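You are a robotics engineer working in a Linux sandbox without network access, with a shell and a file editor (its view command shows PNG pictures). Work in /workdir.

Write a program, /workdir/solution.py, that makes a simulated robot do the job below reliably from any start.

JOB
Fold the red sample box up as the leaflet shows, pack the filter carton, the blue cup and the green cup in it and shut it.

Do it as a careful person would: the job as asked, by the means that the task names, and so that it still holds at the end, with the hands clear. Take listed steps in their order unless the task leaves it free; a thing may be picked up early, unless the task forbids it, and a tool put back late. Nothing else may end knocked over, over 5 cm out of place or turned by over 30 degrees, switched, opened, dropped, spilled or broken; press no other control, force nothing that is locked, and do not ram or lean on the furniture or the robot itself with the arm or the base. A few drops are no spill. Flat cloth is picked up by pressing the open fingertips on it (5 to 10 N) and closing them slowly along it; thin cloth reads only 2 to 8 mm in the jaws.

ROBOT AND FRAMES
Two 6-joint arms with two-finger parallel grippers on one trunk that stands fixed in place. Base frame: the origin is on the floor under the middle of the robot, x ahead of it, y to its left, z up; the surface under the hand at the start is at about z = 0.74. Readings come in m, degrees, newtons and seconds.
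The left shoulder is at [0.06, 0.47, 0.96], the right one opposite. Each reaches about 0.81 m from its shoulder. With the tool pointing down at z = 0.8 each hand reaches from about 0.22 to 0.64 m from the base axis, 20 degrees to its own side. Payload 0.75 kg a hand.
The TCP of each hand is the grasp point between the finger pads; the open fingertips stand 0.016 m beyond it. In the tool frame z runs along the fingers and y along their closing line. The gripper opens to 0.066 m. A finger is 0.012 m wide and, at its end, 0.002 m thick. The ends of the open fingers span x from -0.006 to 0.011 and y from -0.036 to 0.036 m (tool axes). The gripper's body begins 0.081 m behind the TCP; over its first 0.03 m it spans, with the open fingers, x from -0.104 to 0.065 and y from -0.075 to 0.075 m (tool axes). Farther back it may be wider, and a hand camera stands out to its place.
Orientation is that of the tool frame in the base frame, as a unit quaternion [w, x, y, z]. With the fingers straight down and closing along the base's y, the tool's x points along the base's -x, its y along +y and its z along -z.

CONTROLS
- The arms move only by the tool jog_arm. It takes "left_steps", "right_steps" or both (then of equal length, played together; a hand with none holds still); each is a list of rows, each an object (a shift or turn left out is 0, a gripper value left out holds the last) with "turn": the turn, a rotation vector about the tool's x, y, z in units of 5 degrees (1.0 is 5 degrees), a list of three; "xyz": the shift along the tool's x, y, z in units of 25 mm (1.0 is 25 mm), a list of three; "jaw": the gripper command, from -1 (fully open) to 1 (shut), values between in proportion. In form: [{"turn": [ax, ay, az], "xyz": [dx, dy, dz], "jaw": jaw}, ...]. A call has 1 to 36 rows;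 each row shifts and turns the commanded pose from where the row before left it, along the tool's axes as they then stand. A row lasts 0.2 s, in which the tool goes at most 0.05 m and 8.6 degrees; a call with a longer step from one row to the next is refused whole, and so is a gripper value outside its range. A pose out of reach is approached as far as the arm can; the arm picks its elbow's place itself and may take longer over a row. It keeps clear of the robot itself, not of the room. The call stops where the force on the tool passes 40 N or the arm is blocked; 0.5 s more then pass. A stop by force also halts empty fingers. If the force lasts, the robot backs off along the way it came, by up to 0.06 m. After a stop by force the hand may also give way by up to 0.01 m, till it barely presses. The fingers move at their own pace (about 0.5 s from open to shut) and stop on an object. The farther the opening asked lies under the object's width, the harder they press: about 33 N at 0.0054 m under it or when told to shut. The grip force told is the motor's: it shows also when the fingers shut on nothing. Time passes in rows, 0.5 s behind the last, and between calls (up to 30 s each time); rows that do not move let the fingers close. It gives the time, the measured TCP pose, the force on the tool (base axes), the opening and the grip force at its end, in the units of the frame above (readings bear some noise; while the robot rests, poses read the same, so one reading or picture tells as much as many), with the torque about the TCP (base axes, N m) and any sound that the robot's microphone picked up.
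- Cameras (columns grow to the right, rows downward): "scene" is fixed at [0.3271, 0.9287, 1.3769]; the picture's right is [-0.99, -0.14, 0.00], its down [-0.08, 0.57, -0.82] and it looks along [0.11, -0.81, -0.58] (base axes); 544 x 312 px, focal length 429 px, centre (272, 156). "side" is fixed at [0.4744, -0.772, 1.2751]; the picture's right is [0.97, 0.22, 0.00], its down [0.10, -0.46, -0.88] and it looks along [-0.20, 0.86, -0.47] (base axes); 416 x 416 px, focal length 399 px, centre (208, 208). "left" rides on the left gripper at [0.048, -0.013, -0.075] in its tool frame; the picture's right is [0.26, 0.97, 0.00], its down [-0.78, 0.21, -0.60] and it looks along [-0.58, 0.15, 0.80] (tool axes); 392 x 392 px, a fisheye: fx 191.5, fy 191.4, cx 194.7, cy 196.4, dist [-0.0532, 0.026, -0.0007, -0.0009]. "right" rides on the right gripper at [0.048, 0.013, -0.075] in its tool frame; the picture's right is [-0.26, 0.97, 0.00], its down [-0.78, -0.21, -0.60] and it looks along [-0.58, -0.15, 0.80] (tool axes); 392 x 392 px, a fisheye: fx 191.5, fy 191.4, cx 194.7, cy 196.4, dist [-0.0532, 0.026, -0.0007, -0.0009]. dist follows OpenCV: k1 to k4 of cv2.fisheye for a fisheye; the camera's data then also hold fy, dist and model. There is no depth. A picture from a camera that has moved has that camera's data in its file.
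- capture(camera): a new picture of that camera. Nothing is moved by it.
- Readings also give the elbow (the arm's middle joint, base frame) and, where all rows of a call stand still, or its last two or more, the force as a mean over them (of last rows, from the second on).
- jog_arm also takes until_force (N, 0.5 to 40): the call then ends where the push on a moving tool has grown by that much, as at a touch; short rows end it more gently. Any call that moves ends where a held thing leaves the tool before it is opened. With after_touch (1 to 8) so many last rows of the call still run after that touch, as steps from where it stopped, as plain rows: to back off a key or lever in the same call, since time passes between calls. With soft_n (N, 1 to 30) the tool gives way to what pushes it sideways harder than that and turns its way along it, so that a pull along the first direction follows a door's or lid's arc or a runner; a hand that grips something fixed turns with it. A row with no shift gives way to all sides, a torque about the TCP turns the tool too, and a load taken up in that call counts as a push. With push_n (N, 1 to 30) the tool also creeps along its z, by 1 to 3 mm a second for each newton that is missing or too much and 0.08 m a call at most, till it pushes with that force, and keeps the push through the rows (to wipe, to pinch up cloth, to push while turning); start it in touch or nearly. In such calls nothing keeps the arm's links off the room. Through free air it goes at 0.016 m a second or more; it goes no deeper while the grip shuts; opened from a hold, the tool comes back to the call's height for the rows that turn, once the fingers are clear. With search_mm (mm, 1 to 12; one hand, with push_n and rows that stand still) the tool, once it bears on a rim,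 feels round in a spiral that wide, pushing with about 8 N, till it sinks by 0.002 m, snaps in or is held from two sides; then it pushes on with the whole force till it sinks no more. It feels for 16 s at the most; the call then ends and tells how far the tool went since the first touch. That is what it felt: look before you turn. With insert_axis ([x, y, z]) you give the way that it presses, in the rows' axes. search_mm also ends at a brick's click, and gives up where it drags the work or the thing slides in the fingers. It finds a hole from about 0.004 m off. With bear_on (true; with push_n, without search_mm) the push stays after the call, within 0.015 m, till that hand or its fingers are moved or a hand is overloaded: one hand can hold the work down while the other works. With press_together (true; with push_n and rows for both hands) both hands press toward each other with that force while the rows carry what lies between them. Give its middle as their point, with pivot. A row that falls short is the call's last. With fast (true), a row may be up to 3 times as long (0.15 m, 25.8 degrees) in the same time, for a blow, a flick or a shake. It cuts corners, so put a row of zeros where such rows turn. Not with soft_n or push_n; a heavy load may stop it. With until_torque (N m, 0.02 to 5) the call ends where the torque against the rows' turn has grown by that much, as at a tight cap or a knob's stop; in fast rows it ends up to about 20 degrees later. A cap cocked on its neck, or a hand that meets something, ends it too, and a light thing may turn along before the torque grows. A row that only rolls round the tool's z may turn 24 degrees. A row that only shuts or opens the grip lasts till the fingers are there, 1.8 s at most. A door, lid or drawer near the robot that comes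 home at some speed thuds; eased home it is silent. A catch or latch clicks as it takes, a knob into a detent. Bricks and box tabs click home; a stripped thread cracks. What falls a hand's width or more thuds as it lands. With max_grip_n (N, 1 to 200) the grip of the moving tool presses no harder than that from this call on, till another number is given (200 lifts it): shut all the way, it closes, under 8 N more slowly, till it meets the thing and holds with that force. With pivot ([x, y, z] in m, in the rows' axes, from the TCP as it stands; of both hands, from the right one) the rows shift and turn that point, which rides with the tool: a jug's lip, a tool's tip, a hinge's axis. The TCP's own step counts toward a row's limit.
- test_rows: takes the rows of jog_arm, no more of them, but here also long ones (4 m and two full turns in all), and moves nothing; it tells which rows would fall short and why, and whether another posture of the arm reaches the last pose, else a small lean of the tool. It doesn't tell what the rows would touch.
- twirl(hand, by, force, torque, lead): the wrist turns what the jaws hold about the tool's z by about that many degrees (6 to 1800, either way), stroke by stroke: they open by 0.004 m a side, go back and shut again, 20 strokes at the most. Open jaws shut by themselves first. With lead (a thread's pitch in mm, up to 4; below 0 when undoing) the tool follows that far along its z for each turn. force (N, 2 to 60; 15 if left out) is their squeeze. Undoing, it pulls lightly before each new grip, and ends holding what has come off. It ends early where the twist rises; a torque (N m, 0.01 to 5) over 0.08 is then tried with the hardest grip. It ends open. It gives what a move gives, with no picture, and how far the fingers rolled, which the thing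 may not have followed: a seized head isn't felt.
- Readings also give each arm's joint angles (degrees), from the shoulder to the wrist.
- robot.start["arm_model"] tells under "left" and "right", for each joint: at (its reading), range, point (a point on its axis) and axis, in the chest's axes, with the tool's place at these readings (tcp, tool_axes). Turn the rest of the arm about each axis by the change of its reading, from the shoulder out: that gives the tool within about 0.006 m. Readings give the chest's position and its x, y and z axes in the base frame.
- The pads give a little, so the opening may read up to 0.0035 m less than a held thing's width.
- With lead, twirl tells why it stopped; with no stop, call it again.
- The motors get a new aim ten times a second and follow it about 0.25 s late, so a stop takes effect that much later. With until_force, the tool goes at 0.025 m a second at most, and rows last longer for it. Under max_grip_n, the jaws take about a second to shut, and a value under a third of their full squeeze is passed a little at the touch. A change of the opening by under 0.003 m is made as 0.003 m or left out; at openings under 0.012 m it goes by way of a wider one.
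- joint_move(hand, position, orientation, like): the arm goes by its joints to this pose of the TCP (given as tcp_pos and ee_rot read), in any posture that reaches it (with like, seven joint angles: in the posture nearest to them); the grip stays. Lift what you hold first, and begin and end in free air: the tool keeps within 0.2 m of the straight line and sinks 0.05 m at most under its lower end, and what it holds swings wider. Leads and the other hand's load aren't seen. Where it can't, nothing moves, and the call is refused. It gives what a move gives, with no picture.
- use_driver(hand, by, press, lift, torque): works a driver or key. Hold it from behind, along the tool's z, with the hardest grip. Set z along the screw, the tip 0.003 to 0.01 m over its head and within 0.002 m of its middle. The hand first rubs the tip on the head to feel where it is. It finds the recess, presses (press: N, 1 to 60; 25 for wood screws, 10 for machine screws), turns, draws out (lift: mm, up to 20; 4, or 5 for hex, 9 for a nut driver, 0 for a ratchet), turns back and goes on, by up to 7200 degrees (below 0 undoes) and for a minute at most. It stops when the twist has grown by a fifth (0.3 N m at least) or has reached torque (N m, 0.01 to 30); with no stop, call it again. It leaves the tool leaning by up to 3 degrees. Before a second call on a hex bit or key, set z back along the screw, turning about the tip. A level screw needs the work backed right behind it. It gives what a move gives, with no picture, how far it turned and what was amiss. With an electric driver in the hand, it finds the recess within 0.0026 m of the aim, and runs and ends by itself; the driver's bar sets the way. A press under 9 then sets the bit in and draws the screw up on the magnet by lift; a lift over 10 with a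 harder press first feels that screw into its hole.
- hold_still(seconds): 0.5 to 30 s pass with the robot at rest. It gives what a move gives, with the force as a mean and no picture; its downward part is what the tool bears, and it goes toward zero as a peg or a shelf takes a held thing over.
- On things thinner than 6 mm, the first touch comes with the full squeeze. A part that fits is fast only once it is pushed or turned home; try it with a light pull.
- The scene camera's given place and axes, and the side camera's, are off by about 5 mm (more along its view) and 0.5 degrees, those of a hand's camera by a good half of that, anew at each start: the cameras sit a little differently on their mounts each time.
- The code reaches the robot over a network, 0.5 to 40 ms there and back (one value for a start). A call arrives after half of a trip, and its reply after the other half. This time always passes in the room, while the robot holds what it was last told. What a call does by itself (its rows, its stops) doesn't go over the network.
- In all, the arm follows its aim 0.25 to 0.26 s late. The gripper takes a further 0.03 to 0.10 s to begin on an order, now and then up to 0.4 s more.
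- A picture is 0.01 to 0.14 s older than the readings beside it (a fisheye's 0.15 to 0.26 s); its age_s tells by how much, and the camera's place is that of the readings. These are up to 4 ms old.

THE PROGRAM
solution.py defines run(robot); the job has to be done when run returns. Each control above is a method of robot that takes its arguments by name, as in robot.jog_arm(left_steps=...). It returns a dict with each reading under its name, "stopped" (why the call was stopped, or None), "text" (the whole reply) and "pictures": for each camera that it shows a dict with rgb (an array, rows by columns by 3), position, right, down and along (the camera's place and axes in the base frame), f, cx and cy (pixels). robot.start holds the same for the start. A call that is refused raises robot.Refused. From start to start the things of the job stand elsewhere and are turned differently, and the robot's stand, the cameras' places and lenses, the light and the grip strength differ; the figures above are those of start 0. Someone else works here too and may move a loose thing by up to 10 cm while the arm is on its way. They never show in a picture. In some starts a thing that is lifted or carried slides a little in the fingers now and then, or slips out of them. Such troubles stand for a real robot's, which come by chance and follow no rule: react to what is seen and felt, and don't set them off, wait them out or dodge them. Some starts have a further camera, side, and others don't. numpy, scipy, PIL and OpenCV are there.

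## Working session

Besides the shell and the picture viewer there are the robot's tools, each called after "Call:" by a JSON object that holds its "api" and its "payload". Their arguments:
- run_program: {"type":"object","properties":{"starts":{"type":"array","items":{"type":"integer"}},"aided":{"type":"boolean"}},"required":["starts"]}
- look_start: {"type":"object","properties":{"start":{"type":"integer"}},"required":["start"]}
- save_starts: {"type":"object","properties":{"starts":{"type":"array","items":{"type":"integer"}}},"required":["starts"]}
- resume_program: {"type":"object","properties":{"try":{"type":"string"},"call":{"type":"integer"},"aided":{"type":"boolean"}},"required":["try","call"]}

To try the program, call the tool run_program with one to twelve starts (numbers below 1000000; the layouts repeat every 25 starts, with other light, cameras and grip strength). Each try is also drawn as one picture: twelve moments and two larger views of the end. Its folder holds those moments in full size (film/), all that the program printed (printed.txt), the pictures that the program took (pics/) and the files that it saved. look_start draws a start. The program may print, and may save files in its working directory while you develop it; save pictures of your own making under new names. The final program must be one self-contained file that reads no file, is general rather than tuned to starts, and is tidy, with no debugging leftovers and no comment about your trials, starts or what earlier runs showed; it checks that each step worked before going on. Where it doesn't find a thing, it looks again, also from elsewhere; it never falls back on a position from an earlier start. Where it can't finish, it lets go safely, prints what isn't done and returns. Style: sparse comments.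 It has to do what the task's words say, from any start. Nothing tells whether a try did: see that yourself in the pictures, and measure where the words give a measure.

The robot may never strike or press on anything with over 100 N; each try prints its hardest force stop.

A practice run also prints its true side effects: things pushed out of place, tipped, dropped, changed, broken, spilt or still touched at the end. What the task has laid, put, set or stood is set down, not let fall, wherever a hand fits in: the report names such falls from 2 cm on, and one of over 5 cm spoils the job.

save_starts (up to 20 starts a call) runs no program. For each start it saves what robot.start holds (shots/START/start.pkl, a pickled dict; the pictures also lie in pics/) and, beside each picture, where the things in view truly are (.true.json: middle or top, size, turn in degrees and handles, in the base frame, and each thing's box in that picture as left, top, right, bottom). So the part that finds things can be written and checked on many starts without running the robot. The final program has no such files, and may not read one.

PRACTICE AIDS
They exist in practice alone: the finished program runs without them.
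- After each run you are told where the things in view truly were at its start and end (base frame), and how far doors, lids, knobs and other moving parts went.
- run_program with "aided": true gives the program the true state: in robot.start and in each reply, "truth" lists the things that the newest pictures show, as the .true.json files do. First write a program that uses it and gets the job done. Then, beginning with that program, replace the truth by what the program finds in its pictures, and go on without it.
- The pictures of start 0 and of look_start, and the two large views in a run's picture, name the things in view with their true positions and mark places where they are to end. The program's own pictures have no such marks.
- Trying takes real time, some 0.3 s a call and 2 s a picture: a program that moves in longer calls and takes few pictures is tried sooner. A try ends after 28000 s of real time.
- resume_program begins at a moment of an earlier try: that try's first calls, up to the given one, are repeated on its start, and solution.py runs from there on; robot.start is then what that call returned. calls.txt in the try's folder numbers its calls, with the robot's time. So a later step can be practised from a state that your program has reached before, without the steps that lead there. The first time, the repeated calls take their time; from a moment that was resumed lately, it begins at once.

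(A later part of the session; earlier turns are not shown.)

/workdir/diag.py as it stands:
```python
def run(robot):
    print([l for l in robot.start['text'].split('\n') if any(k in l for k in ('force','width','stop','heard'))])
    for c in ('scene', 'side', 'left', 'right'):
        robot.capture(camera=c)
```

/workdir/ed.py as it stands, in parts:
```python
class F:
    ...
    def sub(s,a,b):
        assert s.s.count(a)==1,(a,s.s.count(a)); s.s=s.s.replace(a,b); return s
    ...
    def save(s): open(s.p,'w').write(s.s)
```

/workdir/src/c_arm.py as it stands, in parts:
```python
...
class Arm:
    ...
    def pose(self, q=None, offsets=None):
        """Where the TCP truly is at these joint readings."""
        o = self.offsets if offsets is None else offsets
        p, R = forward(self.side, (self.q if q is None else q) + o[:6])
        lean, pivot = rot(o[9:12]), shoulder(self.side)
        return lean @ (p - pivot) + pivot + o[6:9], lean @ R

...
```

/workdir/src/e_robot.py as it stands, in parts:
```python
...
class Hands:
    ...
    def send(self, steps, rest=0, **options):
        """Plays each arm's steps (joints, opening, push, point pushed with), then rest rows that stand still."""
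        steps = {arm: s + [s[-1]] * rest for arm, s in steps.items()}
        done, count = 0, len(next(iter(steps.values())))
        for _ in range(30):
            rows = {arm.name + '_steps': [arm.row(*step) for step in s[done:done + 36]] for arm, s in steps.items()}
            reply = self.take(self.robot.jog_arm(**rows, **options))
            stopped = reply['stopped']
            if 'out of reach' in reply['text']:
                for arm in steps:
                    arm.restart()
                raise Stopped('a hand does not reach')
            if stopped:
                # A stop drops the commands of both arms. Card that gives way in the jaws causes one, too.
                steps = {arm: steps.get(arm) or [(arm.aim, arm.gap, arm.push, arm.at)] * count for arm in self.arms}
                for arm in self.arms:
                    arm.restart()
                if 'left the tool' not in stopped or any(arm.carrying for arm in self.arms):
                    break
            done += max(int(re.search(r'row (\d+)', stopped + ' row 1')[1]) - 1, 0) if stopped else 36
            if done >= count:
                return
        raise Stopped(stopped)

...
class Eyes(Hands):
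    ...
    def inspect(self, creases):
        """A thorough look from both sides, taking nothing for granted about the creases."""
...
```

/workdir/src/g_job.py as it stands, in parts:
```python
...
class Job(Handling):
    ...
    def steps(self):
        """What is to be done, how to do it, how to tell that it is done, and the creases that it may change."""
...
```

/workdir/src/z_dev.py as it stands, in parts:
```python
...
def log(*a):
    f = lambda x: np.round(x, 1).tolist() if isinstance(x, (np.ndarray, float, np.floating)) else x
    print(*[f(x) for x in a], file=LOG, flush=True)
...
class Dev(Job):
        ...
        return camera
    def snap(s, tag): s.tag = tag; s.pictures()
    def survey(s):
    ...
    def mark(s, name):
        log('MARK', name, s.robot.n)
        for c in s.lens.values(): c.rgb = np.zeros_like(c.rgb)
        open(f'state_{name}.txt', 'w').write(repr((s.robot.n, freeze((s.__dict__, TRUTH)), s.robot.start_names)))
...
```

```bash
cd /workdir && cp diag.py solution.py; for d in runs/091_* runs/093_*; do echo $d; ./S ${d#runs/} 5 'first|pressed|spanned|prising|prised|STOP' | sed -E 's/^\[[0-9]+\] //; s/ r err \[[^]]*\]//' | tr '\n' ';' | sed -E 's/prising //g; s/ box \[[^]]*\]//g; s/ +/ /g' | cut -c1-520; echo; done
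```

```text
runs/091_start12
first F [-5,-4,22] w 55.6 ;pressed F [2,-0,26] w 55.6 ;spanned F [-4,-2,25] w 48.8 ;F [-8,-6,23] w 48.8 sR=1;F [-9,-6,22] w 48.8 sR=2;F [-8,-4,22] w 48.8 sR=4;F [-7,-4,23] w 48.8 sR=7;F [-3,-2,19] w 46.4 sR=11;F [-4,-4,17] w 46.4 sR=16;F [-6,-5,16] w 46.4 sR=24;prised sR=9;first F [1,-0,26] w 55.6 ;pressed F [1,1,25] w 55.6 ;spanned F [-5,-3,22] w 48.8 ;F [-4,-4,23] w 47.6 sR=10;F [-8,-6,20] w 46.4 sR=12;F [-7,-6,20] w 46.4 sR=13;F [-9,-7,20] w 46.4 sR=16;F [-8,-6,19] w 46.0 sR=21;F [-9,-6,20] w 46.0 sR=26;F [-6,-4

runs/091_start25
first F [-5,-5,27] w 55.2 ;pressed F [-7,-7,23] w 55.2 ;spanned F [-7,-7,20] w 48.8 ;F [-6,-4,19] w 48.8 sR=1;F [-5,-5,18] w 48.8 sR=2;F [-6,-5,18] w 48.8 sR=4;F [-6,-4,17] w 48.8 sR=7;F [-6,-5,18] w 46.8 sR=11;F [-4,-4,16] w 46.4 sR=16;F [-4,-4,15] w 46.4 sR=25;prised sR=9;first F [-4,-4,25] w 55.6 ;pressed F [-4,-3,26] w 55.6 ;spanned F [-5,-2,23] w 47.6 ;F [-8,-6,23] w 47.2 sR=10;F [-6,-4,23] w 47.2 sR=11;F [-6,-5,21] w 47.2 sR=13;F [-5,-4,20] w 47.2 sR=16;F [-5,-3,18] w 46.4 sR=21;F [-4,-3,19] w 46.0 sR=26;F [-

runs/091_start28
first F [-3,-2,23] w 55.5 ;pressed F [-1,-1,26] w 55.3 ;spanned F [-5,-3,24] w 50.3 ;F [-7,-6,24] w 50.3 sR=1;F [-5,-4,21] w 50.3 sR=2;F [-6,-5,21] w 50.2 sR=4;F [-6,-5,22] w 50.2 sR=7;F [-5,-5,20] w 50.0 sR=11;F [-3,-3,18] w 46.4 sR=15;F [-3,-3,14] w 46.4 sR=24;prised sR=9;first F [-5,-4,24] w 55.5 ;pressed F [-6,-5,24] w 55.5 ;STOP stopped in row 1 (right hand): the force on the tool passed its limit at 40 N (the readings are from after the stop); the commanded pose is now the me;first F [-2,-2,26] w 55.5 ;presse

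runs/091_start39
first F [-6,-4,22] w 55.9 ;pressed F [1,-1,27] w 55.9 ;spanned F [-2,-2,23] w 50.7 ;F [-5,-5,20] w 50.7 sR=1;F [-7,-5,22] w 48.9 sR=2;F [-6,-5,21] w 48.9 sR=4;F [-4,-3,19] w 48.7 sR=7;F [-3,-4,19] w 47.0 sR=11;F [-4,-4,18] w 46.3 sR=16;F [-3,-4,15] w 46.2 sR=25;prised sR=9;first F [1,1,26] w 55.9 ;pressed F [-3,-2,23] w 55.9 ;spanned F [1,-0,22] w 49.3 ;F [-8,-5,21] w 49.1 sR=11;F [-8,-7,20] w 49.1 sR=12;F [-8,-6,19] w 49.1 sR=14;F [-7,-5,20] w 48.9 sR=17;F [-6,-6,20] w 46.2 sR=21;F [-6,-5,18] w 46.1 sR=26;F [-5,-5

runs/091_start40
first F [2,-0,29] w 56.1 ;pressed F [-2,-1,28] w 56.1 ;STOP stopped in row 1 (right hand): the force on the tool passed its limit at 40 N (the readings are from after the stop); the commanded pose is now the me;first F [-6,-5,23] w 55.8 ;pressed F [-1,-1,26] w 55.5 ;spanned F [-5,-4,26] w 50.4 ;F [-7,-5,21] w 50.4 sR=1;F [-7,-5,21] w 50.4 sR=2;F [-6,-5,21] w 50.1 sR=4;F [-6,-5,22] w 50.1 sR=7;F [-6,-4,21] w 49.8 sR=12;F [-2,-1,21] w 45.9 sR=16;F [-4,-5,15] w 45.9 sR=24;prised sR=9;first F [-4,-2,28] w 55.5 ;pressed

runs/091_start41
first F [-2,-2,24] w 55.8 ;pressed F [0,-1,26] w 55.8 ;spanned F [-3,-2,25] w 49.0 ;F [-7,-6,22] w 49.0 sR=1;F [-8,-7,25] w 49.0 sR=2;F [-8,-7,22] w 48.8 sR=4;F [-8,-6,23] w 48.8 sR=7;F [-5,-5,20] w 48.5 sR=11;F [-7,-6,20] w 48.5 sR=16;F [-5,-6,16] w 46.0 sR=25;prised sR=10;first F [-0,-2,24] w 55.5 ;pressed F [1,-2,29] w 55.5 ;spanned F [-5,-3,28] w 48.5 ;F [-9,-7,26] w 48.5 sR=10;F [-10,-6,24] w 48.5 sR=12;F [-7,-5,21] w 48.5 sR=14;F [-7,-7,23] w 48.3 sR=17;F [-7,-6,21] w 48.0 sR=21;F [-6,-6,19] w 46.0 sR=26;F [-

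runs/091_start42
first F [-0,1,27] w 55.8 ;pressed F [1,0,23] w 55.8 ;spanned F [-1,-1,22] w 48.4 ;F [-8,-8,24] w 48.2 sR=1;F [-6,-6,20] w 48.2 sR=2;F [-6,-8,21] w 48.1 sR=4;F [-5,-8,20] w 48.0 sR=7;F [-6,-8,20] w 46.9 sR=11;F [-5,-7,18] w 46.4 sR=16;F [-4,-6,15] w 46.1 sR=25;prised sR=9;first F [-1,-2,28] w 55.4 ;pressed F [-3,-4,27] w 55.4 ;spanned F [-3,-5,22] w 46.5 ;F [-8,-9,24] w 46.4 sR=10;F [-6,-8,22] w 46.4 sR=11;F [-6,-8,23] w 46.4 sR=13;F [-7,-8,21] w 46.3 sR=16;F [-7,-7,22] w 46.1 sR=20;F [-6,-8,18] w 45.8 sR=26;F [-5,-

runs/091_start6
first F [-2,-3,25] w 55.9 ;pressed F [1,-0,26] w 55.9 ;spanned F [-6,-4,24] w 50.2 ;F [-9,-7,20] w 50.2 sR=1;F [-8,-7,21] w 50.2 sR=2;F [-10,-7,21] w 50.2 sR=4;F [-9,-8,20] w 49.8 sR=7;F [-8,-7,19] w 49.8 sR=11;F [-8,-7,18] w 48.6 sR=17;F [-7,-8,16] w 46.0 sR=26;prised sR=10;first F [-0,-1,27] w 55.9 ;pressed F [-2,-1,26] w 55.9 ;spanned F [1,-1,28] w 49.0 ;F [-9,-7,21] w 48.6 sR=10;F [-9,-8,20] w 48.6 sR=12;F [-8,-8,20] w 48.6 sR=14;F [-8,-7,20] w 48.6 sR=17;F [-7,-8,20] w 48.3 sR=21;F [-7,-8,19] w 46.4 sR=26;F [-

runs/093_start52
first F [-3,-4,23] w 56.0 ;F [-5,-5,24] w 54.9 ;pressed F [-4,-4,27] w 54.9 ;spanned F [-0,-1,24] w 50.2 ;F [-7,-7,21] w 50.2 sR=1;F [-8,-8,23] w 50.2 sR=2;F [-7,-6,19] w 50.2 sR=4;F [-5,-6,19] w 50.0 sR=8;F [-7,-7,20] w 49.9 sR=12;F [-3,-3,18] w 46.3 sR=16;F [-5,-6,15] w 46.3 sR=26;prised sR=10;first F [-2,-2,20] w 56.2 ;F [-3,-3,20] w 51.5 ;pressed F [-7,-6,26] w 51.5 ;spanned F [-7,-7,25] w 49.9 ;F [-7,-5,22] w 49.9 sR=10;F [-8,-7,22] w 49.9 sR=12;F [-6,-6,22] w 49.7 sR=14;F [-5,-7,23] w 49.5 sR=17;F [-2,-1,22] 

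runs/093_start54
first F [0,-1,23] w 55.8 ;F [-3,-1,23] w 47.9 ;pressed F [0,-0,26] w 47.9 ;spanned F [-1,1,25] w 47.9 ;F [-8,-5,21] w 47.9 sR=1;F [-7,-4,20] w 47.9 sR=2;F [-7,-5,21] w 47.9 sR=4;F [-6,-5,19] w 47.9 sR=7;F [-6,-5,20] w 46.2 sR=11;F [-5,-5,18] w 46.2 sR=16;F [-5,-4,16] w 46.2 sR=24;prised sR=9;first F [0,1,18] w 55.8 ;F [0,0,18] w 48.3 ;pressed F [-4,-2,24] w 48.3 ;spanned F [-0,-0,25] w 48.3 ;F [-7,-6,20] w 46.6 sR=10;F [-6,-6,22] w 46.6 sR=11;F [-6,-5,22] w 46.2 sR=13;F [-8,-7,25] w 46.2 sR=16;F [-7,-5,22] w 46.2 s

runs/093_start58
first F [-1,0,20] w 55.6 ;F [-4,-2,18] w 49.3 ;pressed F [-0,-1,26] w 49.3 ;spanned F [0,1,28] w 49.3 ;F [-9,-7,23] w 49.3 sR=1;F [-6,-7,19] w 49.3 sR=2;F [-7,-6,21] w 49.0 sR=4;F [-7,-6,20] w 49.0 sR=7;F [-6,-5,20] w 49.0 sR=12;F [-7,-5,19] w 46.9 sR=16;F [-6,-5,16] w 46.2 sR=26;prised sR=10;first F [0,-1,24] w 55.6 ;F [-4,-3,20] w 49.3 ;pressed F [-5,-3,21] w 49.3 ;spanned F [-5,-3,20] w 48.6 ;F [-7,-6,21] w 48.6 sR=10;F [-8,-6,21] w 48.6 sR=12;F [-8,-5,19] w 48.6 sR=14;F [-4,-4,20] w 47.3 sR=17;F [-7,-6,18] w 46

runs/093_start59
first F [-8,-6,22] w 55.3 ;F [-3,-1,23] w 51.9 ;pressed F [-8,-6,26] w 51.9 ;spanned F [-8,-5,26] w 51.7 ;F [-7,-6,22] w 51.7 sR=1;F [-9,-7,24] w 51.6 sR=2;F [-8,-7,23] w 51.5 sR=4;F [-9,-6,24] w 51.3 sR=7;F [-8,-6,23] w 51.3 sR=12;F [-5,-7,20] w 45.8 sR=16;F [-6,-7,19] w 45.8 sR=25;prised sR=8;first F [-2,-3,21] w 55.3 ;F [-4,-3,20] w 50.8 ;pressed F [-0,-0,24] w 50.8 ;spanned F [0,-0,24] w 50.6 ;F [-7,-6,24] w 49.1 sR=9;F [-7,-5,24] w 49.0 sR=10;F [-8,-6,23] w 48.9 sR=12;F [-8,-7,25] w 48.8 sR=15;F [-6,-6,24] w 4

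runs/093_start61
first F [-2,-1,20] w 56.4 ;F [-4,-4,21] w 53.3 ;pressed F [-8,-7,24] w 52.0 ;spanned F [-8,-6,25] w 51.7 ;F [-5,-5,21] w 51.7 sR=1;F [-5,-6,23] w 51.7 sR=2;F [-6,-6,20] w 51.5 sR=4;F [-4,-5,20] w 51.5 sR=7;F [-4,-4,20] w 51.5 sR=12;F [-4,-5,19] w 46.3 sR=16;F [-3,-4,13] w 46.3 sR=25;STOP stopped in row 2 (right hand): the held thing left the tool; the commanded pose is now the measured one;prised sR=8;first F [-3,-3,22] w 56.7 ;F [-5,-5,25] w 54.1 ;pressed F [-5,-6,29] w 54.1 ;spanned F [-6,-6,28] w 49.9 ;F [-6,-7,

runs/093_start65
first F [-1,-0,19] w 55.1 ;F [-1,0,16] w 49.0 ;pressed F [-1,1,25] w 49.0 ;spanned F [-1,0,25] w 49.0 ;F [-6,-4,24] w 49.0 sR=1;F [-9,-6,23] w 49.0 sR=2;F [-7,-5,22] w 48.7 sR=4;F [-7,-5,21] w 48.7 sR=7;F [-5,-4,19] w 48.7 sR=11;F [-5,-5,19] w 47.3 sR=16;F [-4,-3,16] w 46.4 sR=25;prised sR=9;first F [-2,-1,20] w 56.0 ;F [-1,-3,23] w 52.5 ;pressed F [-7,-5,26] w 49.9 ;spanned F [-5,-5,27] w 49.6 ;F [-8,-8,25] w 49.6 sR=10;F [-8,-7,22] w 49.6 sR=11;F [-7,-5,23] w 49.3 sR=13;F [-6,-6,22] w 49.3 sR=17;F [-7,-7,25] w 49

runs/093_start68
first F [-3,-5,17] w 55.2 ;F [-5,-4,16] w 51.5 ;pressed F [-5,-4,26] w 51.5 ;spanned F [-6,-4,26] w 51.0 ;F [-6,-5,26] w 50.9 sR=1;F [-5,-4,22] w 50.9 sR=2;F [-4,-4,21] w 50.8 sR=4;F [-4,-3,19] w 50.7 sR=8;F [-5,-5,22] w 49.6 sR=12;F [-2,-2,20] w 46.3 sR=16;F [-3,-4,14] w 46.2 sR=25;prised sR=10;first F [-2,-2,22] w 55.5 ;F [-6,-6,23] w 50.5 ;pressed F [-3,-3,27] w 50.5 ;spanned F [-4,-3,26] w 50.2 ;F [-9,-8,26] w 50.2 sR=11;F [-9,-7,27] w 50.0 sR=12;F [-9,-9,28] w 50.0 sR=14;F [-8,-7,26] w 49.9 sR=17;F [-6,-7,25] 

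runs/093_start69
first F [-2,-3,23] w 55.5 ;F [-4,-3,21] w 52.0 ;pressed F [-4,-3,28] w 52.0 ;spanned F [-4,-2,28] w 51.7 ;F [-5,-5,24] w 51.7 sR=1;F [-7,-5,22] w 51.7 sR=2;F [-6,-5,22] w 51.5 sR=4;F [-5,-5,23] w 51.5 sR=7;F [-4,-4,20] w 51.2 sR=11;F [0,0,18] w 45.5 sR=15;F [-3,-3,12] w 33.3 sR=2;prised sR=4;first F [-4,-3,21] w 56.0 ;F [-4,-4,22] w 51.7 ;pressed F [-7,-6,28] w 51.7 ;spanned F [-8,-5,28] w 51.5 ;F [-6,-5,23] w 51.5 sR=5;F [-7,-5,27] w 51.5 sR=5;F [-8,-5,24] w 51.2 sR=8;F [-6,-6,23] w 51.2 sR=11;F [-5,-5,23] w 51.0 
```

Call:
{"api": "resume_program", "payload": {"try": "098_start124", "call": 297}}

```text
start 124: the program ran to its end; ended at 442 s after 4 calls; force stops 0; side effects: sample box is still touched; sample box right side is still touched; picture: runs/102_start124/film.png
truly, at the start (base frame, m): red sample box middle [0.334, 0.014, 0.741], turned -59.0 degrees; filter carton middle [0.351, 0.271, 0.755], turned -73.0 degrees; red sample box inside top [0.335, 0.015, 0.743], turned -59.0 degrees; blue cup middle [0.395, -0.209, 0.756], turned -104.0 degrees; green cup middle [0.611, -0.217, 0.754], turned -123.0 degrees; red sample box left back ear middle [0.35, 0.158, 0.741], turned to 0.0 degrees (shut 90.0, open 0.0); red sample box left lid wing middle [0.43, 0.194, 0.741], turned to 0.0 degrees (shut 90.0, open 0.0); red sample box back wall middle [0.41, 0.059, 0.741], turned to -0.0 degrees (shut 90.0, open 0.0); red sample box lid middle [0.482, 0.102, 0.741], turned to -0.0 degrees (shut 90.0, open 0.0); red sample box left side middle [0.274, 0.113, 0.741], turned to 0.0 degrees (shut 90.0, open 0.0); red sample box right front ear middle [0.316, -0.132, 0.741], turned to -0.0 degrees (shut 90.0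, open 0.0); red sample box lid flap middle [0.55, 0.143, 0.741], turned to 0.0 degrees (shut 90.0, open 0.0); red sample box right side middle [0.394, -0.086, 0.741], turned to 0.0 degrees (shut 90.0, open 0.0); red sample box front wall middle [0.258, -0.032, 0.741], turned to -0.0 degrees (shut 90.0, open 0.0); red sample box wall top middle [0.234, -0.046, 0.741], turned to -0.0 degrees (shut 90.0, open 0.0); red sample box inner wall middle [0.21, -0.06, 0.741], turned to -0.0 degrees (shut 90.0, open 0.0)
truly, at the end (base frame, m): red sample box middle [0.332, -0.134, 0.741], turned -91.0 degrees; filter carton middle [0.351, 0.271, 0.755], turned -73.0 degrees; red sample box inside top [0.334, -0.134, 0.743], turned -91.0 degrees; blue cup middle [0.41, -0.512, 0.756], turned -141.0 degrees; green cup middle [0.319, -0.489, 0.754], turned -98.0 degrees; red sample box right side middle [0.329, -0.25, 0.747], turned to 12.1 degrees (shut 90.0, open 0.0); red sample box right back ear middle [0.418, -0.251, 0.747], turned to 0.1 degrees (shut 90.0, open 0.0); red sample box right front ear middle [0.24, -0.247, 0.747], turned to 0.2 degrees (shut 90.0, open 0.0); red sample box back wall middle [0.421, -0.136, 0.741], turned to 0.1 degrees (shut 90.0, open 0.0); red sample box front wall middle [0.243, -0.132, 0.742], turned to 0.2 degrees (shut 90.0, open 0.0); red sample box wall top middle [0.215, -0.131, 0.742], turned to -0.0 degrees (shut 90.0, open 0.0); red sample box right lid wing middle [0.505, -0.243, 0.742], turned to 0.1 degrees (shut 90.0, open 0.0); red sample box inner wall middle [0.188, -0.131, 0.742], turned to -0.0 degrees (shut 90.0, open 0.0); red sample box lid middle [0.504, -0.138, 0.742], turned to -0.1 degrees (shut 90.0, open 0.0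); red sample box left side middle [0.334, -0.039, 0.766], turned to 82.8 degrees (shut 90.0, open 0.0); red sample box left back ear middle [0.422, -0.041, 0.766], turned to -0.6 degrees (shut 90.0, open 0.0)
truly, parts that move: red sample box left back ear turns from 90 (shut) to 0 (open) degrees: 0 at the start, -10.4 to 0.2 on the way, -0.6 at the end; red sample box left lid wing turns from 90 (shut) to 0 (open) degrees: 0 at the start, 0 to 0.1 on the way, 0.1 at the end; red sample box back wall turns from 90 (shut) to 0 (open) degrees: -0 at the start, -0.1 to 0.1 on the way, 0.1 at the end; red sample box lid turns from 90 (shut) to 0 (open) degrees: -0 at the start, -0.1 to -0 on the way, -0.1 at the end; red sample box left side turns from 90 (shut) to 0 (open) degrees: 0 at the start, 0 to 139.6 on the way, 82.8 at the end; red sample box right front ear turns from 90 (shut) to 0 (open) degrees: -0 at the start, -0 to 0.2 on the way, 0.2 at the end; red sample box lid flap turns from 90 (shut) to 0 (open) degrees: 0 at the start, 0 to 0 on the way, -0 at the end; red sample box right side turns from 90 (shut) to 0 (open) degrees: 0 at the start, -0.1 to 12.1 on the way, 12.1 at the end
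['left_force: [2.6, -1.8, -0.1]', 'left_gripper_width: 0.066', 'left_gripper_force: 0.1', 'right_force: [-3.7, -4.1, 20.6]', 'right_gripper_width: 0.0525', 'right_gripper_force: 14.7']
```

Call:
{"api": "resume_program", "payload": {"try": "098_start124", "call": 298}}

```text
start 124: the program ran to its end; ended at 443 s after 4 calls; force stops 1, the hardest at 40 N; side effects: none; picture: runs/103_start124/film.png
truly, at the start (base frame, m): red sample box middle [0.334, 0.014, 0.741], turned -59.0 degrees; filter carton middle [0.351, 0.271, 0.755], turned -73.0 degrees; red sample box inside top [0.335, 0.015, 0.743], turned -59.0 degrees; blue cup middle [0.395, -0.209, 0.756], turned -104.0 degrees; green cup middle [0.611, -0.217, 0.754], turned -123.0 degrees; red sample box left back ear middle [0.35, 0.158, 0.741], turned to 0.0 degrees (shut 90.0, open 0.0); red sample box left lid wing middle [0.43, 0.194, 0.741], turned to 0.0 degrees (shut 90.0, open 0.0); red sample box back wall middle [0.41, 0.059, 0.741], turned to -0.0 degrees (shut 90.0, open 0.0); red sample box lid middle [0.482, 0.102, 0.741], turned to -0.0 degrees (shut 90.0, open 0.0); red sample box left side middle [0.274, 0.113, 0.741], turned to 0.0 degrees (shut 90.0, open 0.0); red sample box right front ear middle [0.316, -0.132, 0.741], turned to -0.0 degrees (shut 90.0, open 0.0); red sample box lid flap middle [0.55, 0.143, 0.741], turned to 0.0 degrees (shut 90.0, open 0.0); red sample box right side middle [0.394, -0.086, 0.741], turned to 0.0 degrees (shut 90.0, open 0.0); red sample box front wall middle [0.258, -0.032, 0.741], turned to -0.0 degrees (shut 90.0, open 0.0); red sample box wall top middle [0.234, -0.046, 0.741], turned to -0.0 degrees (shut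 90.0, open 0.0); red sample box inner wall middle [0.21, -0.06, 0.741], turned to -0.0 degrees (shut 90.0, open 0.0)
truly, at the end (base frame, m): red sample box middle [0.333, -0.13, 0.742], turned -91.0 degrees; filter carton middle [0.351, 0.271, 0.755], turned -73.0 degrees; red sample box inside top [0.335, -0.13, 0.743], turned -91.0 degrees; blue cup middle [0.41, -0.512, 0.756], turned -141.0 degrees; green cup middle [0.319, -0.489, 0.754], turned -98.0 degrees; red sample box right side middle [0.331, -0.246, 0.742], turned to 0.1 degrees (shut 90.0, open 0.0); red sample box right back ear middle [0.419, -0.247, 0.742], turned to 0.2 degrees (shut 90.0, open 0.0); red sample box right front ear middle [0.241, -0.244, 0.742], turned to 0.2 degrees (shut 90.0, open 0.0); red sample box back wall middle [0.422, -0.131, 0.742], turned to 0.0 degrees (shut 90.0, open 0.0); red sample box front wall middle [0.245, -0.128, 0.742], turned to 0.2 degrees (shut 90.0, open 0.0); red sample box wall top middle [0.217, -0.127, 0.742], turned to -0.1 degrees (shut 90.0, open 0.0); red sample box right lid wing middle [0.506, -0.238, 0.742], turned to 0.1 degrees (shut 90.0, open 0.0); red sample box inner wall middle [0.189, -0.126, 0.742], turned to -0.1 degrees (shut 90.0, open 0.0); red sample box lid middle [0.506, -0.133, 0.742], turned to -0.1 degrees (shut 90.0, open 0.0); red sample box left side middle [0.336, -0.035, 0.766], turned to 82.6 degrees (shut 90.0, open 0.0); red sample box left back ear middle [0.424, -0.037, 0.766], turned to -0.6 degrees (shut 90.0, open 0.0)
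truly, parts that move: red sample box left back ear turns from 90 (shut) to 0 (open) degrees: 0 at the start, -0.6 to 0 on the way, -0.6 at the end; red sample box left lid wing turns from 90 (shut) to 0 (open) degrees: 0 at the start, 0 to 0 on the way, 0 at the end; red sample box back wall turns from 90 (shut) to 0 (open) degrees: -0 at the start, -0 to 0.1 on the way, 0 at the end; red sample box lid turns from 90 (shut) to 0 (open) degrees: -0 at the start, -0.1 to -0 on the way, -0.1 at the end; red sample box left side turns from 90 (shut) to 0 (open) degrees: 0 at the start, 0 to 82.8 on the way, 82.6 at the end; red sample box right front ear turns from 90 (shut) to 0 (open) degrees: -0 at the start, -0 to 0.2 on the way, 0.2 at the end; red sample box lid flap turns from 90 (shut) to 0 (open) degrees: 0 at the start, 0 to 0 on the way, 0 at the end; red sample box right side turns from 90 (shut) to 0 (open) degrees: 0 at the start, 0 to 11.8 on the way, 0.1 at the end
['left_force: [4.2, -2.0, 2.5]', 'left_gripper_width: 0.066', 'left_gripper_force: 0.1', 'right_force: [4.7, 4.0, 3.8]', 'right_gripper_width: 0.0573', 'right_gripper_force: 0.1', 'stops so far: 1, the hardest at 40 N', 'stopped in row 1 (right hand): the force on the tool passed its limit at 40 N (the readings are from after the stop); the commanded pose is now the measured one']
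```

```bash
cd /workdir && cp old/final_097.py solution.py; cat > t59.py <<'EOF'
import glob,sys
for d in sorted(glob.glob('runs/09[4-8]_start*')):
    L=[l.split() for l in open(d+'/calls.txt') if l.split()[0].isdigit()]
    T=[float(l[1]) for l in L]; K=[l[3] for l in L]
    j=[i for i,k in enumerate(K) if k=='joint_move'][2:]
    for i in j:
        if K[i-1]=='joint_move' or any(k=='joint_move' for k in K[i-6:i]): continue
        c=max(n for n in range(i) if K[n]=='capture')
        print(d[5:],L[i][0],'@',T[i],' '.join(f'{K[n][0]}{T[n]-T[n-1]:.1f}' for n in range(c+1,i+1)))
EOF
python3 t59.py
```

```text
094_start76 133 @ 195.9 j2.9 j2.2 j2.5 j0.8
094_start76 907 @ 1346.9 j5.5 j0.7
094_start77 884 @ 1343.1 j3.9 j1.4 j2.3 j1.9 j1.0 j0.9 j0.9 j1.0 j6.9 j0.8
094_start80 836 @ 1262.1 j5.6 j0.8
094_start81 705 @ 1111.1 j2.9 j1.6 j3.1 j0.8
094_start82 245 @ 355.8 j3.1 j0.9 j1.4 j5.9 j0.9 j1.2 j1.1 j1.1 j2.1 j1.0 j0.7
094_start82 256 @ 378.6 j13.1 j0.7
094_start82 599 @ 958.9 j3.8 j2.0 j2.7 j2.8 j1.4 j1.4 j1.3 j1.9 j0.9 j1.5 j0.9 j1.1 j1.5 j0.9 j0.8 j1.3 j1.4 j1.3 j1.4 j1.3 j3.1 j3.5 j1.2 j0.9 j1.7 j1.4 h8.5 j2.7 j1.4 j1.5 j4.4 j0.8
094_start84 883 @ 1337.1 j4.9 j0.8 j1.4 j2.3 j2.2 j1.0 j0.9 j0.9 j1.0 j7.0 j0.8
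095_start85 867 @ 1339.3 j4.9 j0.7 j1.3 j2.4 j2.1 j0.9 j1.1 j0.9 j0.9 j6.9 j0.8
095_start88 270 @ 385.3 j3.0 j0.9 j1.1 j5.9 j0.9 j1.2 j0.9 j1.1 j2.2 j1.1 j0.7
095_start90 227 @ 332.4 j2.9 j0.9 j0.9 j1.1 j5.9 j0.9 j1.6 j0.7 j0.8 j0.7 j0.8 j0.8 j1.2 j1.1 j2.1 j1.3 j0.7
095_start91 722 @ 1114.9 j5.2 j0.7
095_start92 248 @ 362.3 j3.0 j0.9 j1.1 j6.0 j0.9 j1.1 j0.8 j0.7 j0.7 j0.8 j0.7 j0.9 j1.0 j1.2 j2.1 j1.2 j0.7
095_start93 344 @ 478.2 j3.1 j0.9 j1.1 j6.0 j0.9 j1.1 j0.8 j0.7 j0.7 j0.8 j0.7 j1.3 j1.2 j2.1 j1.1 j0.8
096_start2010 738 @ 1148.5 j2.8 j2.2 j1.1 j0.7
096_start2010 750 @ 1164.1 j5.4 j0.7
096_start22 302 @ 412.7 j3.2 j1.0 j1.1 j5.9 j0.9 j1.1 j0.7 j0.8 j0.9 j1.1 j1.9 j1.1 j0.8
096_start22 670 @ 1026.1 j5.3 j0.8
096_start24 118 @ 182.3 j3.1 j2.2 j2.5 j0.7
096_start3015 855 @ 1256.8 j5.9 j0.7
096_start4021 28 @ 52.5 j2.8 j0.8
096_start4021 255 @ 354.2 j3.2 j0.9 j1.1 j5.9 j1.0 j1.1 j0.8 j0.7 j0.7 j0.7 j0.7 j0.7 j1.0 j1.2 j2.1 j1.1 j0.7
096_start4021 266 @ 377.5 j13.2 j0.7
096_start4021 769 @ 1188.6 j7.7 j0.7
097_start4021 795 @ 1196.1 j8.2 j0.7
098_start101 139 @ 202.9 j2.9 j2.1 j2.6 j0.7
098_start101 572 @ 885.4 j3.1 j1.9 j2.8 j2.7 j1.3 j1.3 j1.3 j1.4 j0.9 j0.9 j0.9 j0.9 j0.9 j1.5 j1.2 j1.0 j1.1 j1.9 j6.6 j0.7
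098_start101 664 @ 1057.4 j3.6 j2.3 j6.4 j0.8
098_start101 746 @ 1207.7 j3.4 j0.9 j1.5 j6.8 j2.0 j2.1 j1.7 j1.3 j0.9 j1.1 j0.9 j1.1 j1.4 j0.9 j0.7 j1.1 j1.4 j1.3 j1.3 j1.3 j3.1 j3.5 j1.1 j0.9 j0.9 j0.9 j0.9 j1.6 j1.2 j2.0 j6.7 j0.8
098_start101 861 @ 1401.0 j3.2 j2.3 j6.6 j0.7
098_start101 981 @ 1599.9 j3.2 j2.3 j6.6 j0.7
098_start101 1010 @ 1670.9 j25.7 j2.1 j1.2 j0.7
098_start116 855 @ 1307.7 j9.5 j5.6 j0.7 j2.2 j1.7 j1.6 j4.2 j0.7
098_start121 867 @ 1305.0 j9.1 j5.3 j2.2 j1.3 j1.5 j4.2 j4.9 j0.9 j1.1 j0.9 j1.0 j3.2 j0.8
098_start124 112 @ 181.6 j3.1 j2.1 j2.6 j0.8
098_start124 302 @ 447.9 j3.3 j1.0 j0.9 j1.2 j5.9 j1.0 j1.1 j0.8 j0.7 j0.8 j0.9 j0.8 j1.0 j1.1 j2.2 j1.1 j0.8
098_start124 352 @ 543.3 j3.4 j0.9 j1.0 j0.9 j1.0 j1.1 j6.0 j0.9 j1.2 j0.7 j0.9 j0.7 j0.8 j0.7 j1.2 j1.2 j2.2 j1.1 j0.8
098_start124 402 @ 645.0 j3.2 j1.2 j5.9 j1.0 j1.1 j0.8 j0.7 j0.8 j0.7 j0.8 j1.5 j1.0 h6.5 j1.0 j0.7 j1.2 j2.1 j1.2 j0.7
098_start124 1025 @ 1638.8 j4.4 j1.4 j2.5 j2.0 j0.9 j5.2 j0.8
```

```bash
cd /workdir && cp diag.py solution.py
```

```text
(no output)
```

Call:
{"api": "resume_program", "payload": {"try": "095_start90", "call": 222}}

```text
start 90: the program ran to its end; ended at 326 s after 4 calls; force stops 0; side effects: sample box is still touched; sample box right side is still touched; picture: runs/104_start90/film.png
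truly, at the start (base frame, m): red sample box middle [0.324, -0.195, 0.741], turned -88.0 degrees; filter carton middle [0.332, 0.134, 0.755], turned 5.0 degrees; red sample box inside top [0.325, -0.195, 0.743], turned -88.0 degrees; blue cup middle [0.357, -0.458, 0.756], turned 68.0 degrees; green cup middle [0.274, -0.422, 0.754], turned -115.0 degrees; red sample box right side middle [0.327, -0.311, 0.741], turned to 0.0 degrees (shut 90.0, open 0.0); red sample box right front ear middle [0.237, -0.313, 0.741], turned to -0.0 degrees (shut 90.0, open 0.0); red sample box right back ear middle [0.415, -0.308, 0.741], turned to 0.0 degrees (shut 90.0, open 0.0); red sample box left side middle [0.321, -0.079, 0.741], turned to 0.0 degrees (shut 90.0, open 0.0); red sample box left front ear middle [0.231, -0.081, 0.741], turned to -0.0 degrees (shut 90.0, open 0.0); red sample box front wall middle [0.235, -0.197, 0.741], turned to -0.0 degrees (shut 90.0, open 0.0); red sample box wall top middle [0.207, -0.198, 0.741], turned to -0.0 degrees (shut 90.0, open 0.0); red sample box left back ear middle [0.409, -0.077, 0.741], turned to 0.0 degrees (shut 90.0, open 0.0); red sample box back wall middle [0.413, -0.193, 0.741], turned to -0.0 degrees (shut 90.0, open 0.0); red sample box inner wall middle [0.18, -0.199, 0.741], turned to -0.0 degrees (shut 90.0, open 0.0); red sample box right lid wing middle [0.502, -0.295, 0.741], turned to 0.0 degrees (shut 90.0, open 0.0)
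truly, at the end (base frame, m): red sample box middle [0.341, -0.141, 0.741], turned -91.0 degrees; filter carton middle [0.349, 0.298, 0.755], turned 0.0 degrees; red sample box inside top [0.343, -0.141, 0.743], turned -91.0 degrees; blue cup middle [0.357, -0.458, 0.756], turned 68.0 degrees; green cup middle [0.414, -0.513, 0.754], turned -128.0 degrees; red sample box right side middle [0.34, -0.257, 0.746], turned to 11.5 degrees (shut 90.0, open 0.0); red sample box right back ear middle [0.428, -0.258, 0.746], turned to 0.1 degrees (shut 90.0, open 0.0); red sample box right front ear middle [0.25, -0.256, 0.746], turned to 0.2 degrees (shut 90.0, open 0.0); red sample box back wall middle [0.43, -0.142, 0.741], turned to 0.1 degrees (shut 90.0, open 0.0); red sample box front wall middle [0.252, -0.14, 0.742], turned to 0.1 degrees (shut 90.0, open 0.0); red sample box wall top middle [0.224, -0.14, 0.742], turned to -0.0 degrees (shut 90.0, open 0.0); red sample box right lid wing middle [0.515, -0.248, 0.742], turned to 0.0 degrees (shut 90.0, open 0.0); red sample box inner wall middle [0.197, -0.14, 0.742], turned to -0.0 degrees (shut 90.0, open 0.0); red sample box lid middle [0.513, -0.143, 0.742], turned to -0.1 degrees (shut 90.0, open 0.0); red sample box left side middle [0.342, -0.047, 0.766], turned to 83.4 degrees (shut 90.0, open 0.0); red sample box left back ear middle [0.43, -0.048, 0.766], turned to -0.7 degrees (shut 90.0, open 0.0)
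truly, parts that move: red sample box right side turns from 90 (shut) to 0 (open) degrees: 0 at the start, 0 to 11.5 on the way, 11.5 at the end; red sample box right front ear turns from 90 (shut) to 0 (open) degrees: -0 at the start, -0 to 0.2 on the way, 0.2 at the end; red sample box right back ear turns from 90 (shut) to 0 (open) degrees: 0 at the start, 0 to 0.1 on the way, 0.1 at the end; red sample box left side turns from 90 (shut) to 0 (open) degrees: 0 at the start, 0 to 140.6 on the way, 83.4 at the end; red sample box left front ear turns from 90 (shut) to 0 (open) degrees: -0 at the start, -12.7 to 0.3 on the way, -0.6 at the end; red sample box front wall turns from 90 (shut) to 0 (open) degrees: -0 at the start, -0 to 0.4 on the way, 0.1 at the end; red sample box wall top turns from 90 (shut) to 0 (open) degrees: -0 at the start, -0 to -0 on the way, -0 at the end; red sample box left back ear turns from 90 (shut) to 0 (open) degrees: 0 at the start, -12.6 to 0.4 on the way, -0.7 at the end
['left_force: [3.0, -1.7, -1.5]', 'left_gripper_width: 0.0658', 'left_gripper_force: 0.0', 'right_force: [-5.7, -3.5, 20.1]', 'right_gripper_width: 0.0504', 'right_gripper_force: 14.8']
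```

Call:
{"api": "resume_program", "payload": {"try": "096_start22", "call": 297}}

```text
start 22: the program ran to its end; ended at 407 s after 4 calls; force stops 0; side effects: sample box is still touched; sample box right side is still touched; picture: runs/105_start22/film.png
truly, at the start (base frame, m): red sample box middle [0.339, -0.098, 0.741], turned -90.0 degrees; filter carton middle [0.328, 0.159, 0.755], turned -128.0 degrees; red sample box inside top [0.341, -0.098, 0.743], turned -90.0 degrees; blue cup middle [0.342, -0.376, 0.756], turned 53.0 degrees; green cup middle [0.468, -0.37, 0.754], turned -125.0 degrees; red sample box left side middle [0.34, 0.018, 0.741], turned to 0.0 degrees (shut 90.0, open 0.0); red sample box left back ear middle [0.428, 0.018, 0.741], turned to 0.0 degrees (shut 90.0, open 0.0); red sample box left front ear middle [0.25, 0.019, 0.741], turned to -0.0 degrees (shut 90.0, open 0.0); red sample box right side middle [0.338, -0.214, 0.741], turned to 0.0 degrees (shut 90.0, open 0.0); red sample box right back ear middle [0.427, -0.214, 0.741], turned to 0.0 degrees (shut 90.0, open 0.0); red sample box back wall middle [0.428, -0.098, 0.741], turned to -0.0 degrees (shut 90.0, open 0.0); red sample box right front ear middle [0.249, -0.213, 0.741], turned to -0.0 degrees (shut 90.0, open 0.0); red sample box left lid wing middle [0.515, 0.006, 0.741], turned to 0.0 degrees (shut 90.0, open 0.0); red sample box front wall middle [0.251, -0.097, 0.741], turned to -0.0 degrees (shut 90.0, open 0.0); red sample box wall top middle [0.223, -0.097, 0.741], turned to -0.0 degrees (shut 90.0, open 0.0); red sample box inner wall middle [0.195, -0.097, 0.741], turned to -0.0 degrees (shut 90.0, open 0.0)
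truly, at the end (base frame, m): red sample box middle [0.332, -0.131, 0.741], turned -93.0 degrees; filter carton middle [0.343, 0.301, 0.755], turned 0.0 degrees; red sample box inside top [0.334, -0.131, 0.743], turned -93.0 degrees; blue cup middle [0.325, -0.489, 0.756], turned 36.0 degrees; green cup middle [0.416, -0.508, 0.754], turned -142.0 degrees; red sample box right side middle [0.327, -0.247, 0.746], turned to 9.9 degrees (shut 90.0, open 0.0); red sample box right back ear middle [0.415, -0.251, 0.746], turned to 0.2 degrees (shut 90.0, open 0.0); red sample box right front ear middle [0.237, -0.242, 0.746], turned to 0.4 degrees (shut 90.0, open 0.0); red sample box back wall middle [0.421, -0.135, 0.742], turned to 0.1 degrees (shut 90.0, open 0.0); red sample box front wall middle [0.244, -0.127, 0.742], turned to 0.1 degrees (shut 90.0, open 0.0); red sample box wall top middle [0.216, -0.126, 0.742], turned to -0.1 degrees (shut 90.0, open 0.0); red sample box right lid wing middle [0.502, -0.244, 0.742], turned to 0.1 degrees (shut 90.0, open 0.0); red sample box inner wall middle [0.189, -0.124, 0.742], turned to -0.1 degrees (shut 90.0, open 0.0); red sample box lid middle [0.505, -0.139, 0.742], turned to -0.1 degrees (shut 90.0, open 0.0); red sample box left side middle [0.337, -0.037, 0.766], turned to 84.1 degrees (shut 90.0, open 0.0); red sample box left back ear middle [0.425, -0.04, 0.766], turned to -2.4 degrees (shut 90.0, open 0.0)
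truly, parts that move: red sample box left side turns from 90 (shut) to 0 (open) degrees: 0 at the start, 0 to 141.9 on the way, 84.1 at the end; red sample box left back ear turns from 90 (shut) to 0 (open) degrees: 0 at the start, -15.7 to 0.4 on the way, -2.4 at the end; red sample box left front ear turns from 90 (shut) to 0 (open) degrees: -0 at the start, -15.8 to 0.4 on the way, -2.5 at the end; red sample box right side turns from 90 (shut) to 0 (open) degrees: 0 at the start, -0.1 to 26.1 on the way, 9.9 at the end; red sample box right back ear turns from 90 (shut) to 0 (open) degrees: 0 at the start, 0 to 0.2 on the way, 0.2 at the end; red sample box back wall turns from 90 (shut) to 0 (open) degrees: -0 at the start, -0 to 0.2 on the way, 0.1 at the end; red sample box right front ear turns from 90 (shut) to 0 (open) degrees: -0 at the start, -0 to 0.4 on the way, 0.4 at the end; red sample box left lid wing turns from 90 (shut) to 0 (open) degrees: 0 at the start, 0 to 0.1 on the way, 0.1 at the end
['left_force: [0.6, -0.5, 0.0]', 'left_gripper_width: 0.0659', 'left_gripper_force: 0.1', 'right_force: [-5.0, -3.1, 20.1]', 'right_gripper_width: 0.0491', 'right_gripper_force: 13.4']
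```

Call:
{"api": "resume_program", "payload": {"try": "095_start88", "call": 265}}

```text
start 88: the program ran to its end; ended at 379 s after 4 calls; force stops 0; side effects: sample box is still touched; sample box right side is still touched; picture: runs/106_start88/film.png
truly, at the start (base frame, m): red sample box middle [0.293, -0.046, 0.741], turned -93.0 degrees; filter carton middle [0.366, 0.231, 0.755], turned -150.0 degrees; red sample box inside top [0.295, -0.046, 0.743], turned -93.0 degrees; blue cup middle [0.408, -0.249, 0.756], turned -79.0 degrees; green cup middle [0.336, -0.307, 0.754], turned 94.0 degrees; red sample box right lid wing middle [0.462, -0.161, 0.741], turned to 0.0 degrees (shut 90.0, open 0.0); red sample box right back ear middle [0.375, -0.167, 0.741], turned to 0.0 degrees (shut 90.0, open 0.0); red sample box left side middle [0.3, 0.07, 0.741], turned to 0.0 degrees (shut 90.0, open 0.0); red sample box left front ear middle [0.21, 0.075, 0.741], turned to -0.0 degrees (shut 90.0, open 0.0); red sample box left back ear middle [0.388, 0.065, 0.741], turned to 0.0 degrees (shut 90.0, open 0.0); red sample box front wall middle [0.204, -0.041, 0.741], turned to -0.0 degrees (shut 90.0, open 0.0); red sample box right side middle [0.286, -0.162, 0.741], turned to 0.0 degrees (shut 90.0, open 0.0); red sample box back wall middle [0.382, -0.051, 0.741], turned to -0.0 degrees (shut 90.0, open 0.0); red sample box wall top middle [0.177, -0.039, 0.741], turned to -0.0 degrees (shut 90.0, open 0.0); red sample box lid middle [0.465, -0.056, 0.741], turned to -0.0 degrees (shut 90.0, open 0.0); red sample box inner wall middle [0.149, -0.037, 0.741], turned to -0.0 degrees (shut 90.0, open 0.0)
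truly, at the end (base frame, m): red sample box middle [0.33, -0.124, 0.742], turned -91.0 degrees; filter carton middle [0.341, 0.301, 0.755], turned -179.0 degrees; red sample box inside top [0.332, -0.124, 0.743], turned -91.0 degrees; blue cup middle [0.414, -0.509, 0.756], turned -111.0 degrees; green cup middle [0.323, -0.489, 0.754], turned 62.0 degrees; red sample box right side middle [0.327, -0.239, 0.745], turned to 8.3 degrees (shut 90.0, open 0.0); red sample box right back ear middle [0.416, -0.241, 0.745], turned to 0.1 degrees (shut 90.0, open 0.0); red sample box right front ear middle [0.238, -0.237, 0.745], turned to 0.2 degrees (shut 90.0, open 0.0); red sample box back wall middle [0.419, -0.126, 0.742], turned to 0.2 degrees (shut 90.0, open 0.0); red sample box front wall middle [0.241, -0.121, 0.742], turned to 0.3 degrees (shut 90.0, open 0.0); red sample box wall top middle [0.214, -0.121, 0.742], turned to -0.1 degrees (shut 90.0, open 0.0); red sample box right lid wing middle [0.503, -0.233, 0.742], turned to 0.0 degrees (shut 90.0, open 0.0); red sample box inner wall middle [0.186, -0.12, 0.742], turned to -0.1 degrees (shut 90.0, open 0.0); red sample box lid middle [0.502, -0.128, 0.742], turned to -0.1 degrees (shut 90.0, open 0.0); red sample box left side middle [0.332, -0.029, 0.766], turned to 83.5 degrees (shut 90.0, open 0.0); red sample box left back ear middle [0.421, -0.031, 0.766], turned to -0.5 degrees (shut 90.0, open 0.0)
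truly, parts that move: red sample box right lid wing turns from 90 (shut) to 0 (open) degrees: 0 at the start, 0 to 0 on the way, 0 at the end; red sample box right back ear turns from 90 (shut) to 0 (open) degrees: 0 at the start, -0.1 to 0.1 on the way, 0.1 at the end; red sample box left side turns from 90 (shut) to 0 (open) degrees: 0 at the start, 0 to 140.9 on the way, 83.5 at the end; red sample box left front ear turns from 90 (shut) to 0 (open) degrees: -0 at the start, -13.1 to 0.4 on the way, -0.5 at the end; red sample box left back ear turns from 90 (shut) to 0 (open) degrees: 0 at the start, -13.1 to 0.2 on the way, -0.5 at the end; red sample box front wall turns from 90 (shut) to 0 (open) degrees: -0 at the start, -0 to 0.4 on the way, 0.3 at the end; red sample box right side turns from 90 (shut) to 0 (open) degrees: 0 at the start, 0 to 25.1 on the way, 8.3 at the end; red sample box back wall turns from 90 (shut) to 0 (open) degrees: -0 at the start, -0 to 0.2 on the way, 0.2 at the end
['left_force: [1.1, -0.5, -0.1]', 'left_mean force: [0.91, -0.8, -0.51]', 'left_gripper_width: 0.066', 'left_gripper_force: 0.0', 'right_force: [1.2, 1.4, 26.5]', 'right_mean force: [1.25, 0.98, 25.86]', 'right_gripper_width: 0.0486', 'right_gripper_force: 16.0']
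```

```bash
cd /workdir && cp old/final_097.py solution.py
```

```text
(no output)
```

```bash
cd /workdir && cp -r src old/src_098 && cat ed.py
python3 - <<'EOF'
from ed import F
f=F('e_robot.py')
f.sub('''        done, count = 0, len(next(iter(steps.values())))
''','''        done, count, jolts = 0, len(next(iter(steps.values()))), 0
''')
f.sub('''                # A stop drops the commands of both arms. Card that gives way in the jaws causes one, too.
''','''                # A stop drops the commands of both arms. Card that snaps or gives way in the jaws causes one, too.
''')
f.sub('''                if 'left the tool' not in stopped or any(arm.carrying for arm in self.arms):
                    break
''','''                if 'left the tool' not in stopped:
                    arm, jolts = self.left if '(left hand)' in stopped else self.right, jolts + 1
                    log('JOLT', arm.name, np.linalg.norm(arm.pose()[0] - arm.pose(steps[arm][-1][0])[0]))
                    if jolts > 1 or np.linalg.norm(arm.pose()[0] - arm.pose(steps[arm][-1][0])[0]) > 6:
                        break
                if any(arm.carrying for arm in self.arms):
                    break
''')
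f.save()
f=F('z_dev.py')
f.sub('''    def snap(s, tag)''','''    def inspect(s, creases):
        super().inspect(creases); s.__dict__['retries'] = s.__dict__.get('retries', 0) + (s.step == 10)
        if s.step == 10 and s.retries == 1: s.mark('10')
    def snap(s, tag)''')
f.save()
EOF
X="FAULTS={'pinched':1}" ./go 10
```

```text
class F:
    def __init__(s,n): s.p='/workdir/src/'+n; s.s=open(s.p).read()
    def sub(s,a,b):
        assert s.s.count(a)==1,(a,s.s.count(a)); s.s=s.s.replace(a,b); return s
    def between(s,a,b,new):
        assert s.s.count(a)==1,(a,s.s.count(a)); i=s.s.index(a); j=s.s.index(b,i) if b else len(s.s); s.s=s.s[:i]+new+s.s[j:]; return s
    def save(s): open(s.p,'w').write(s.s)
```

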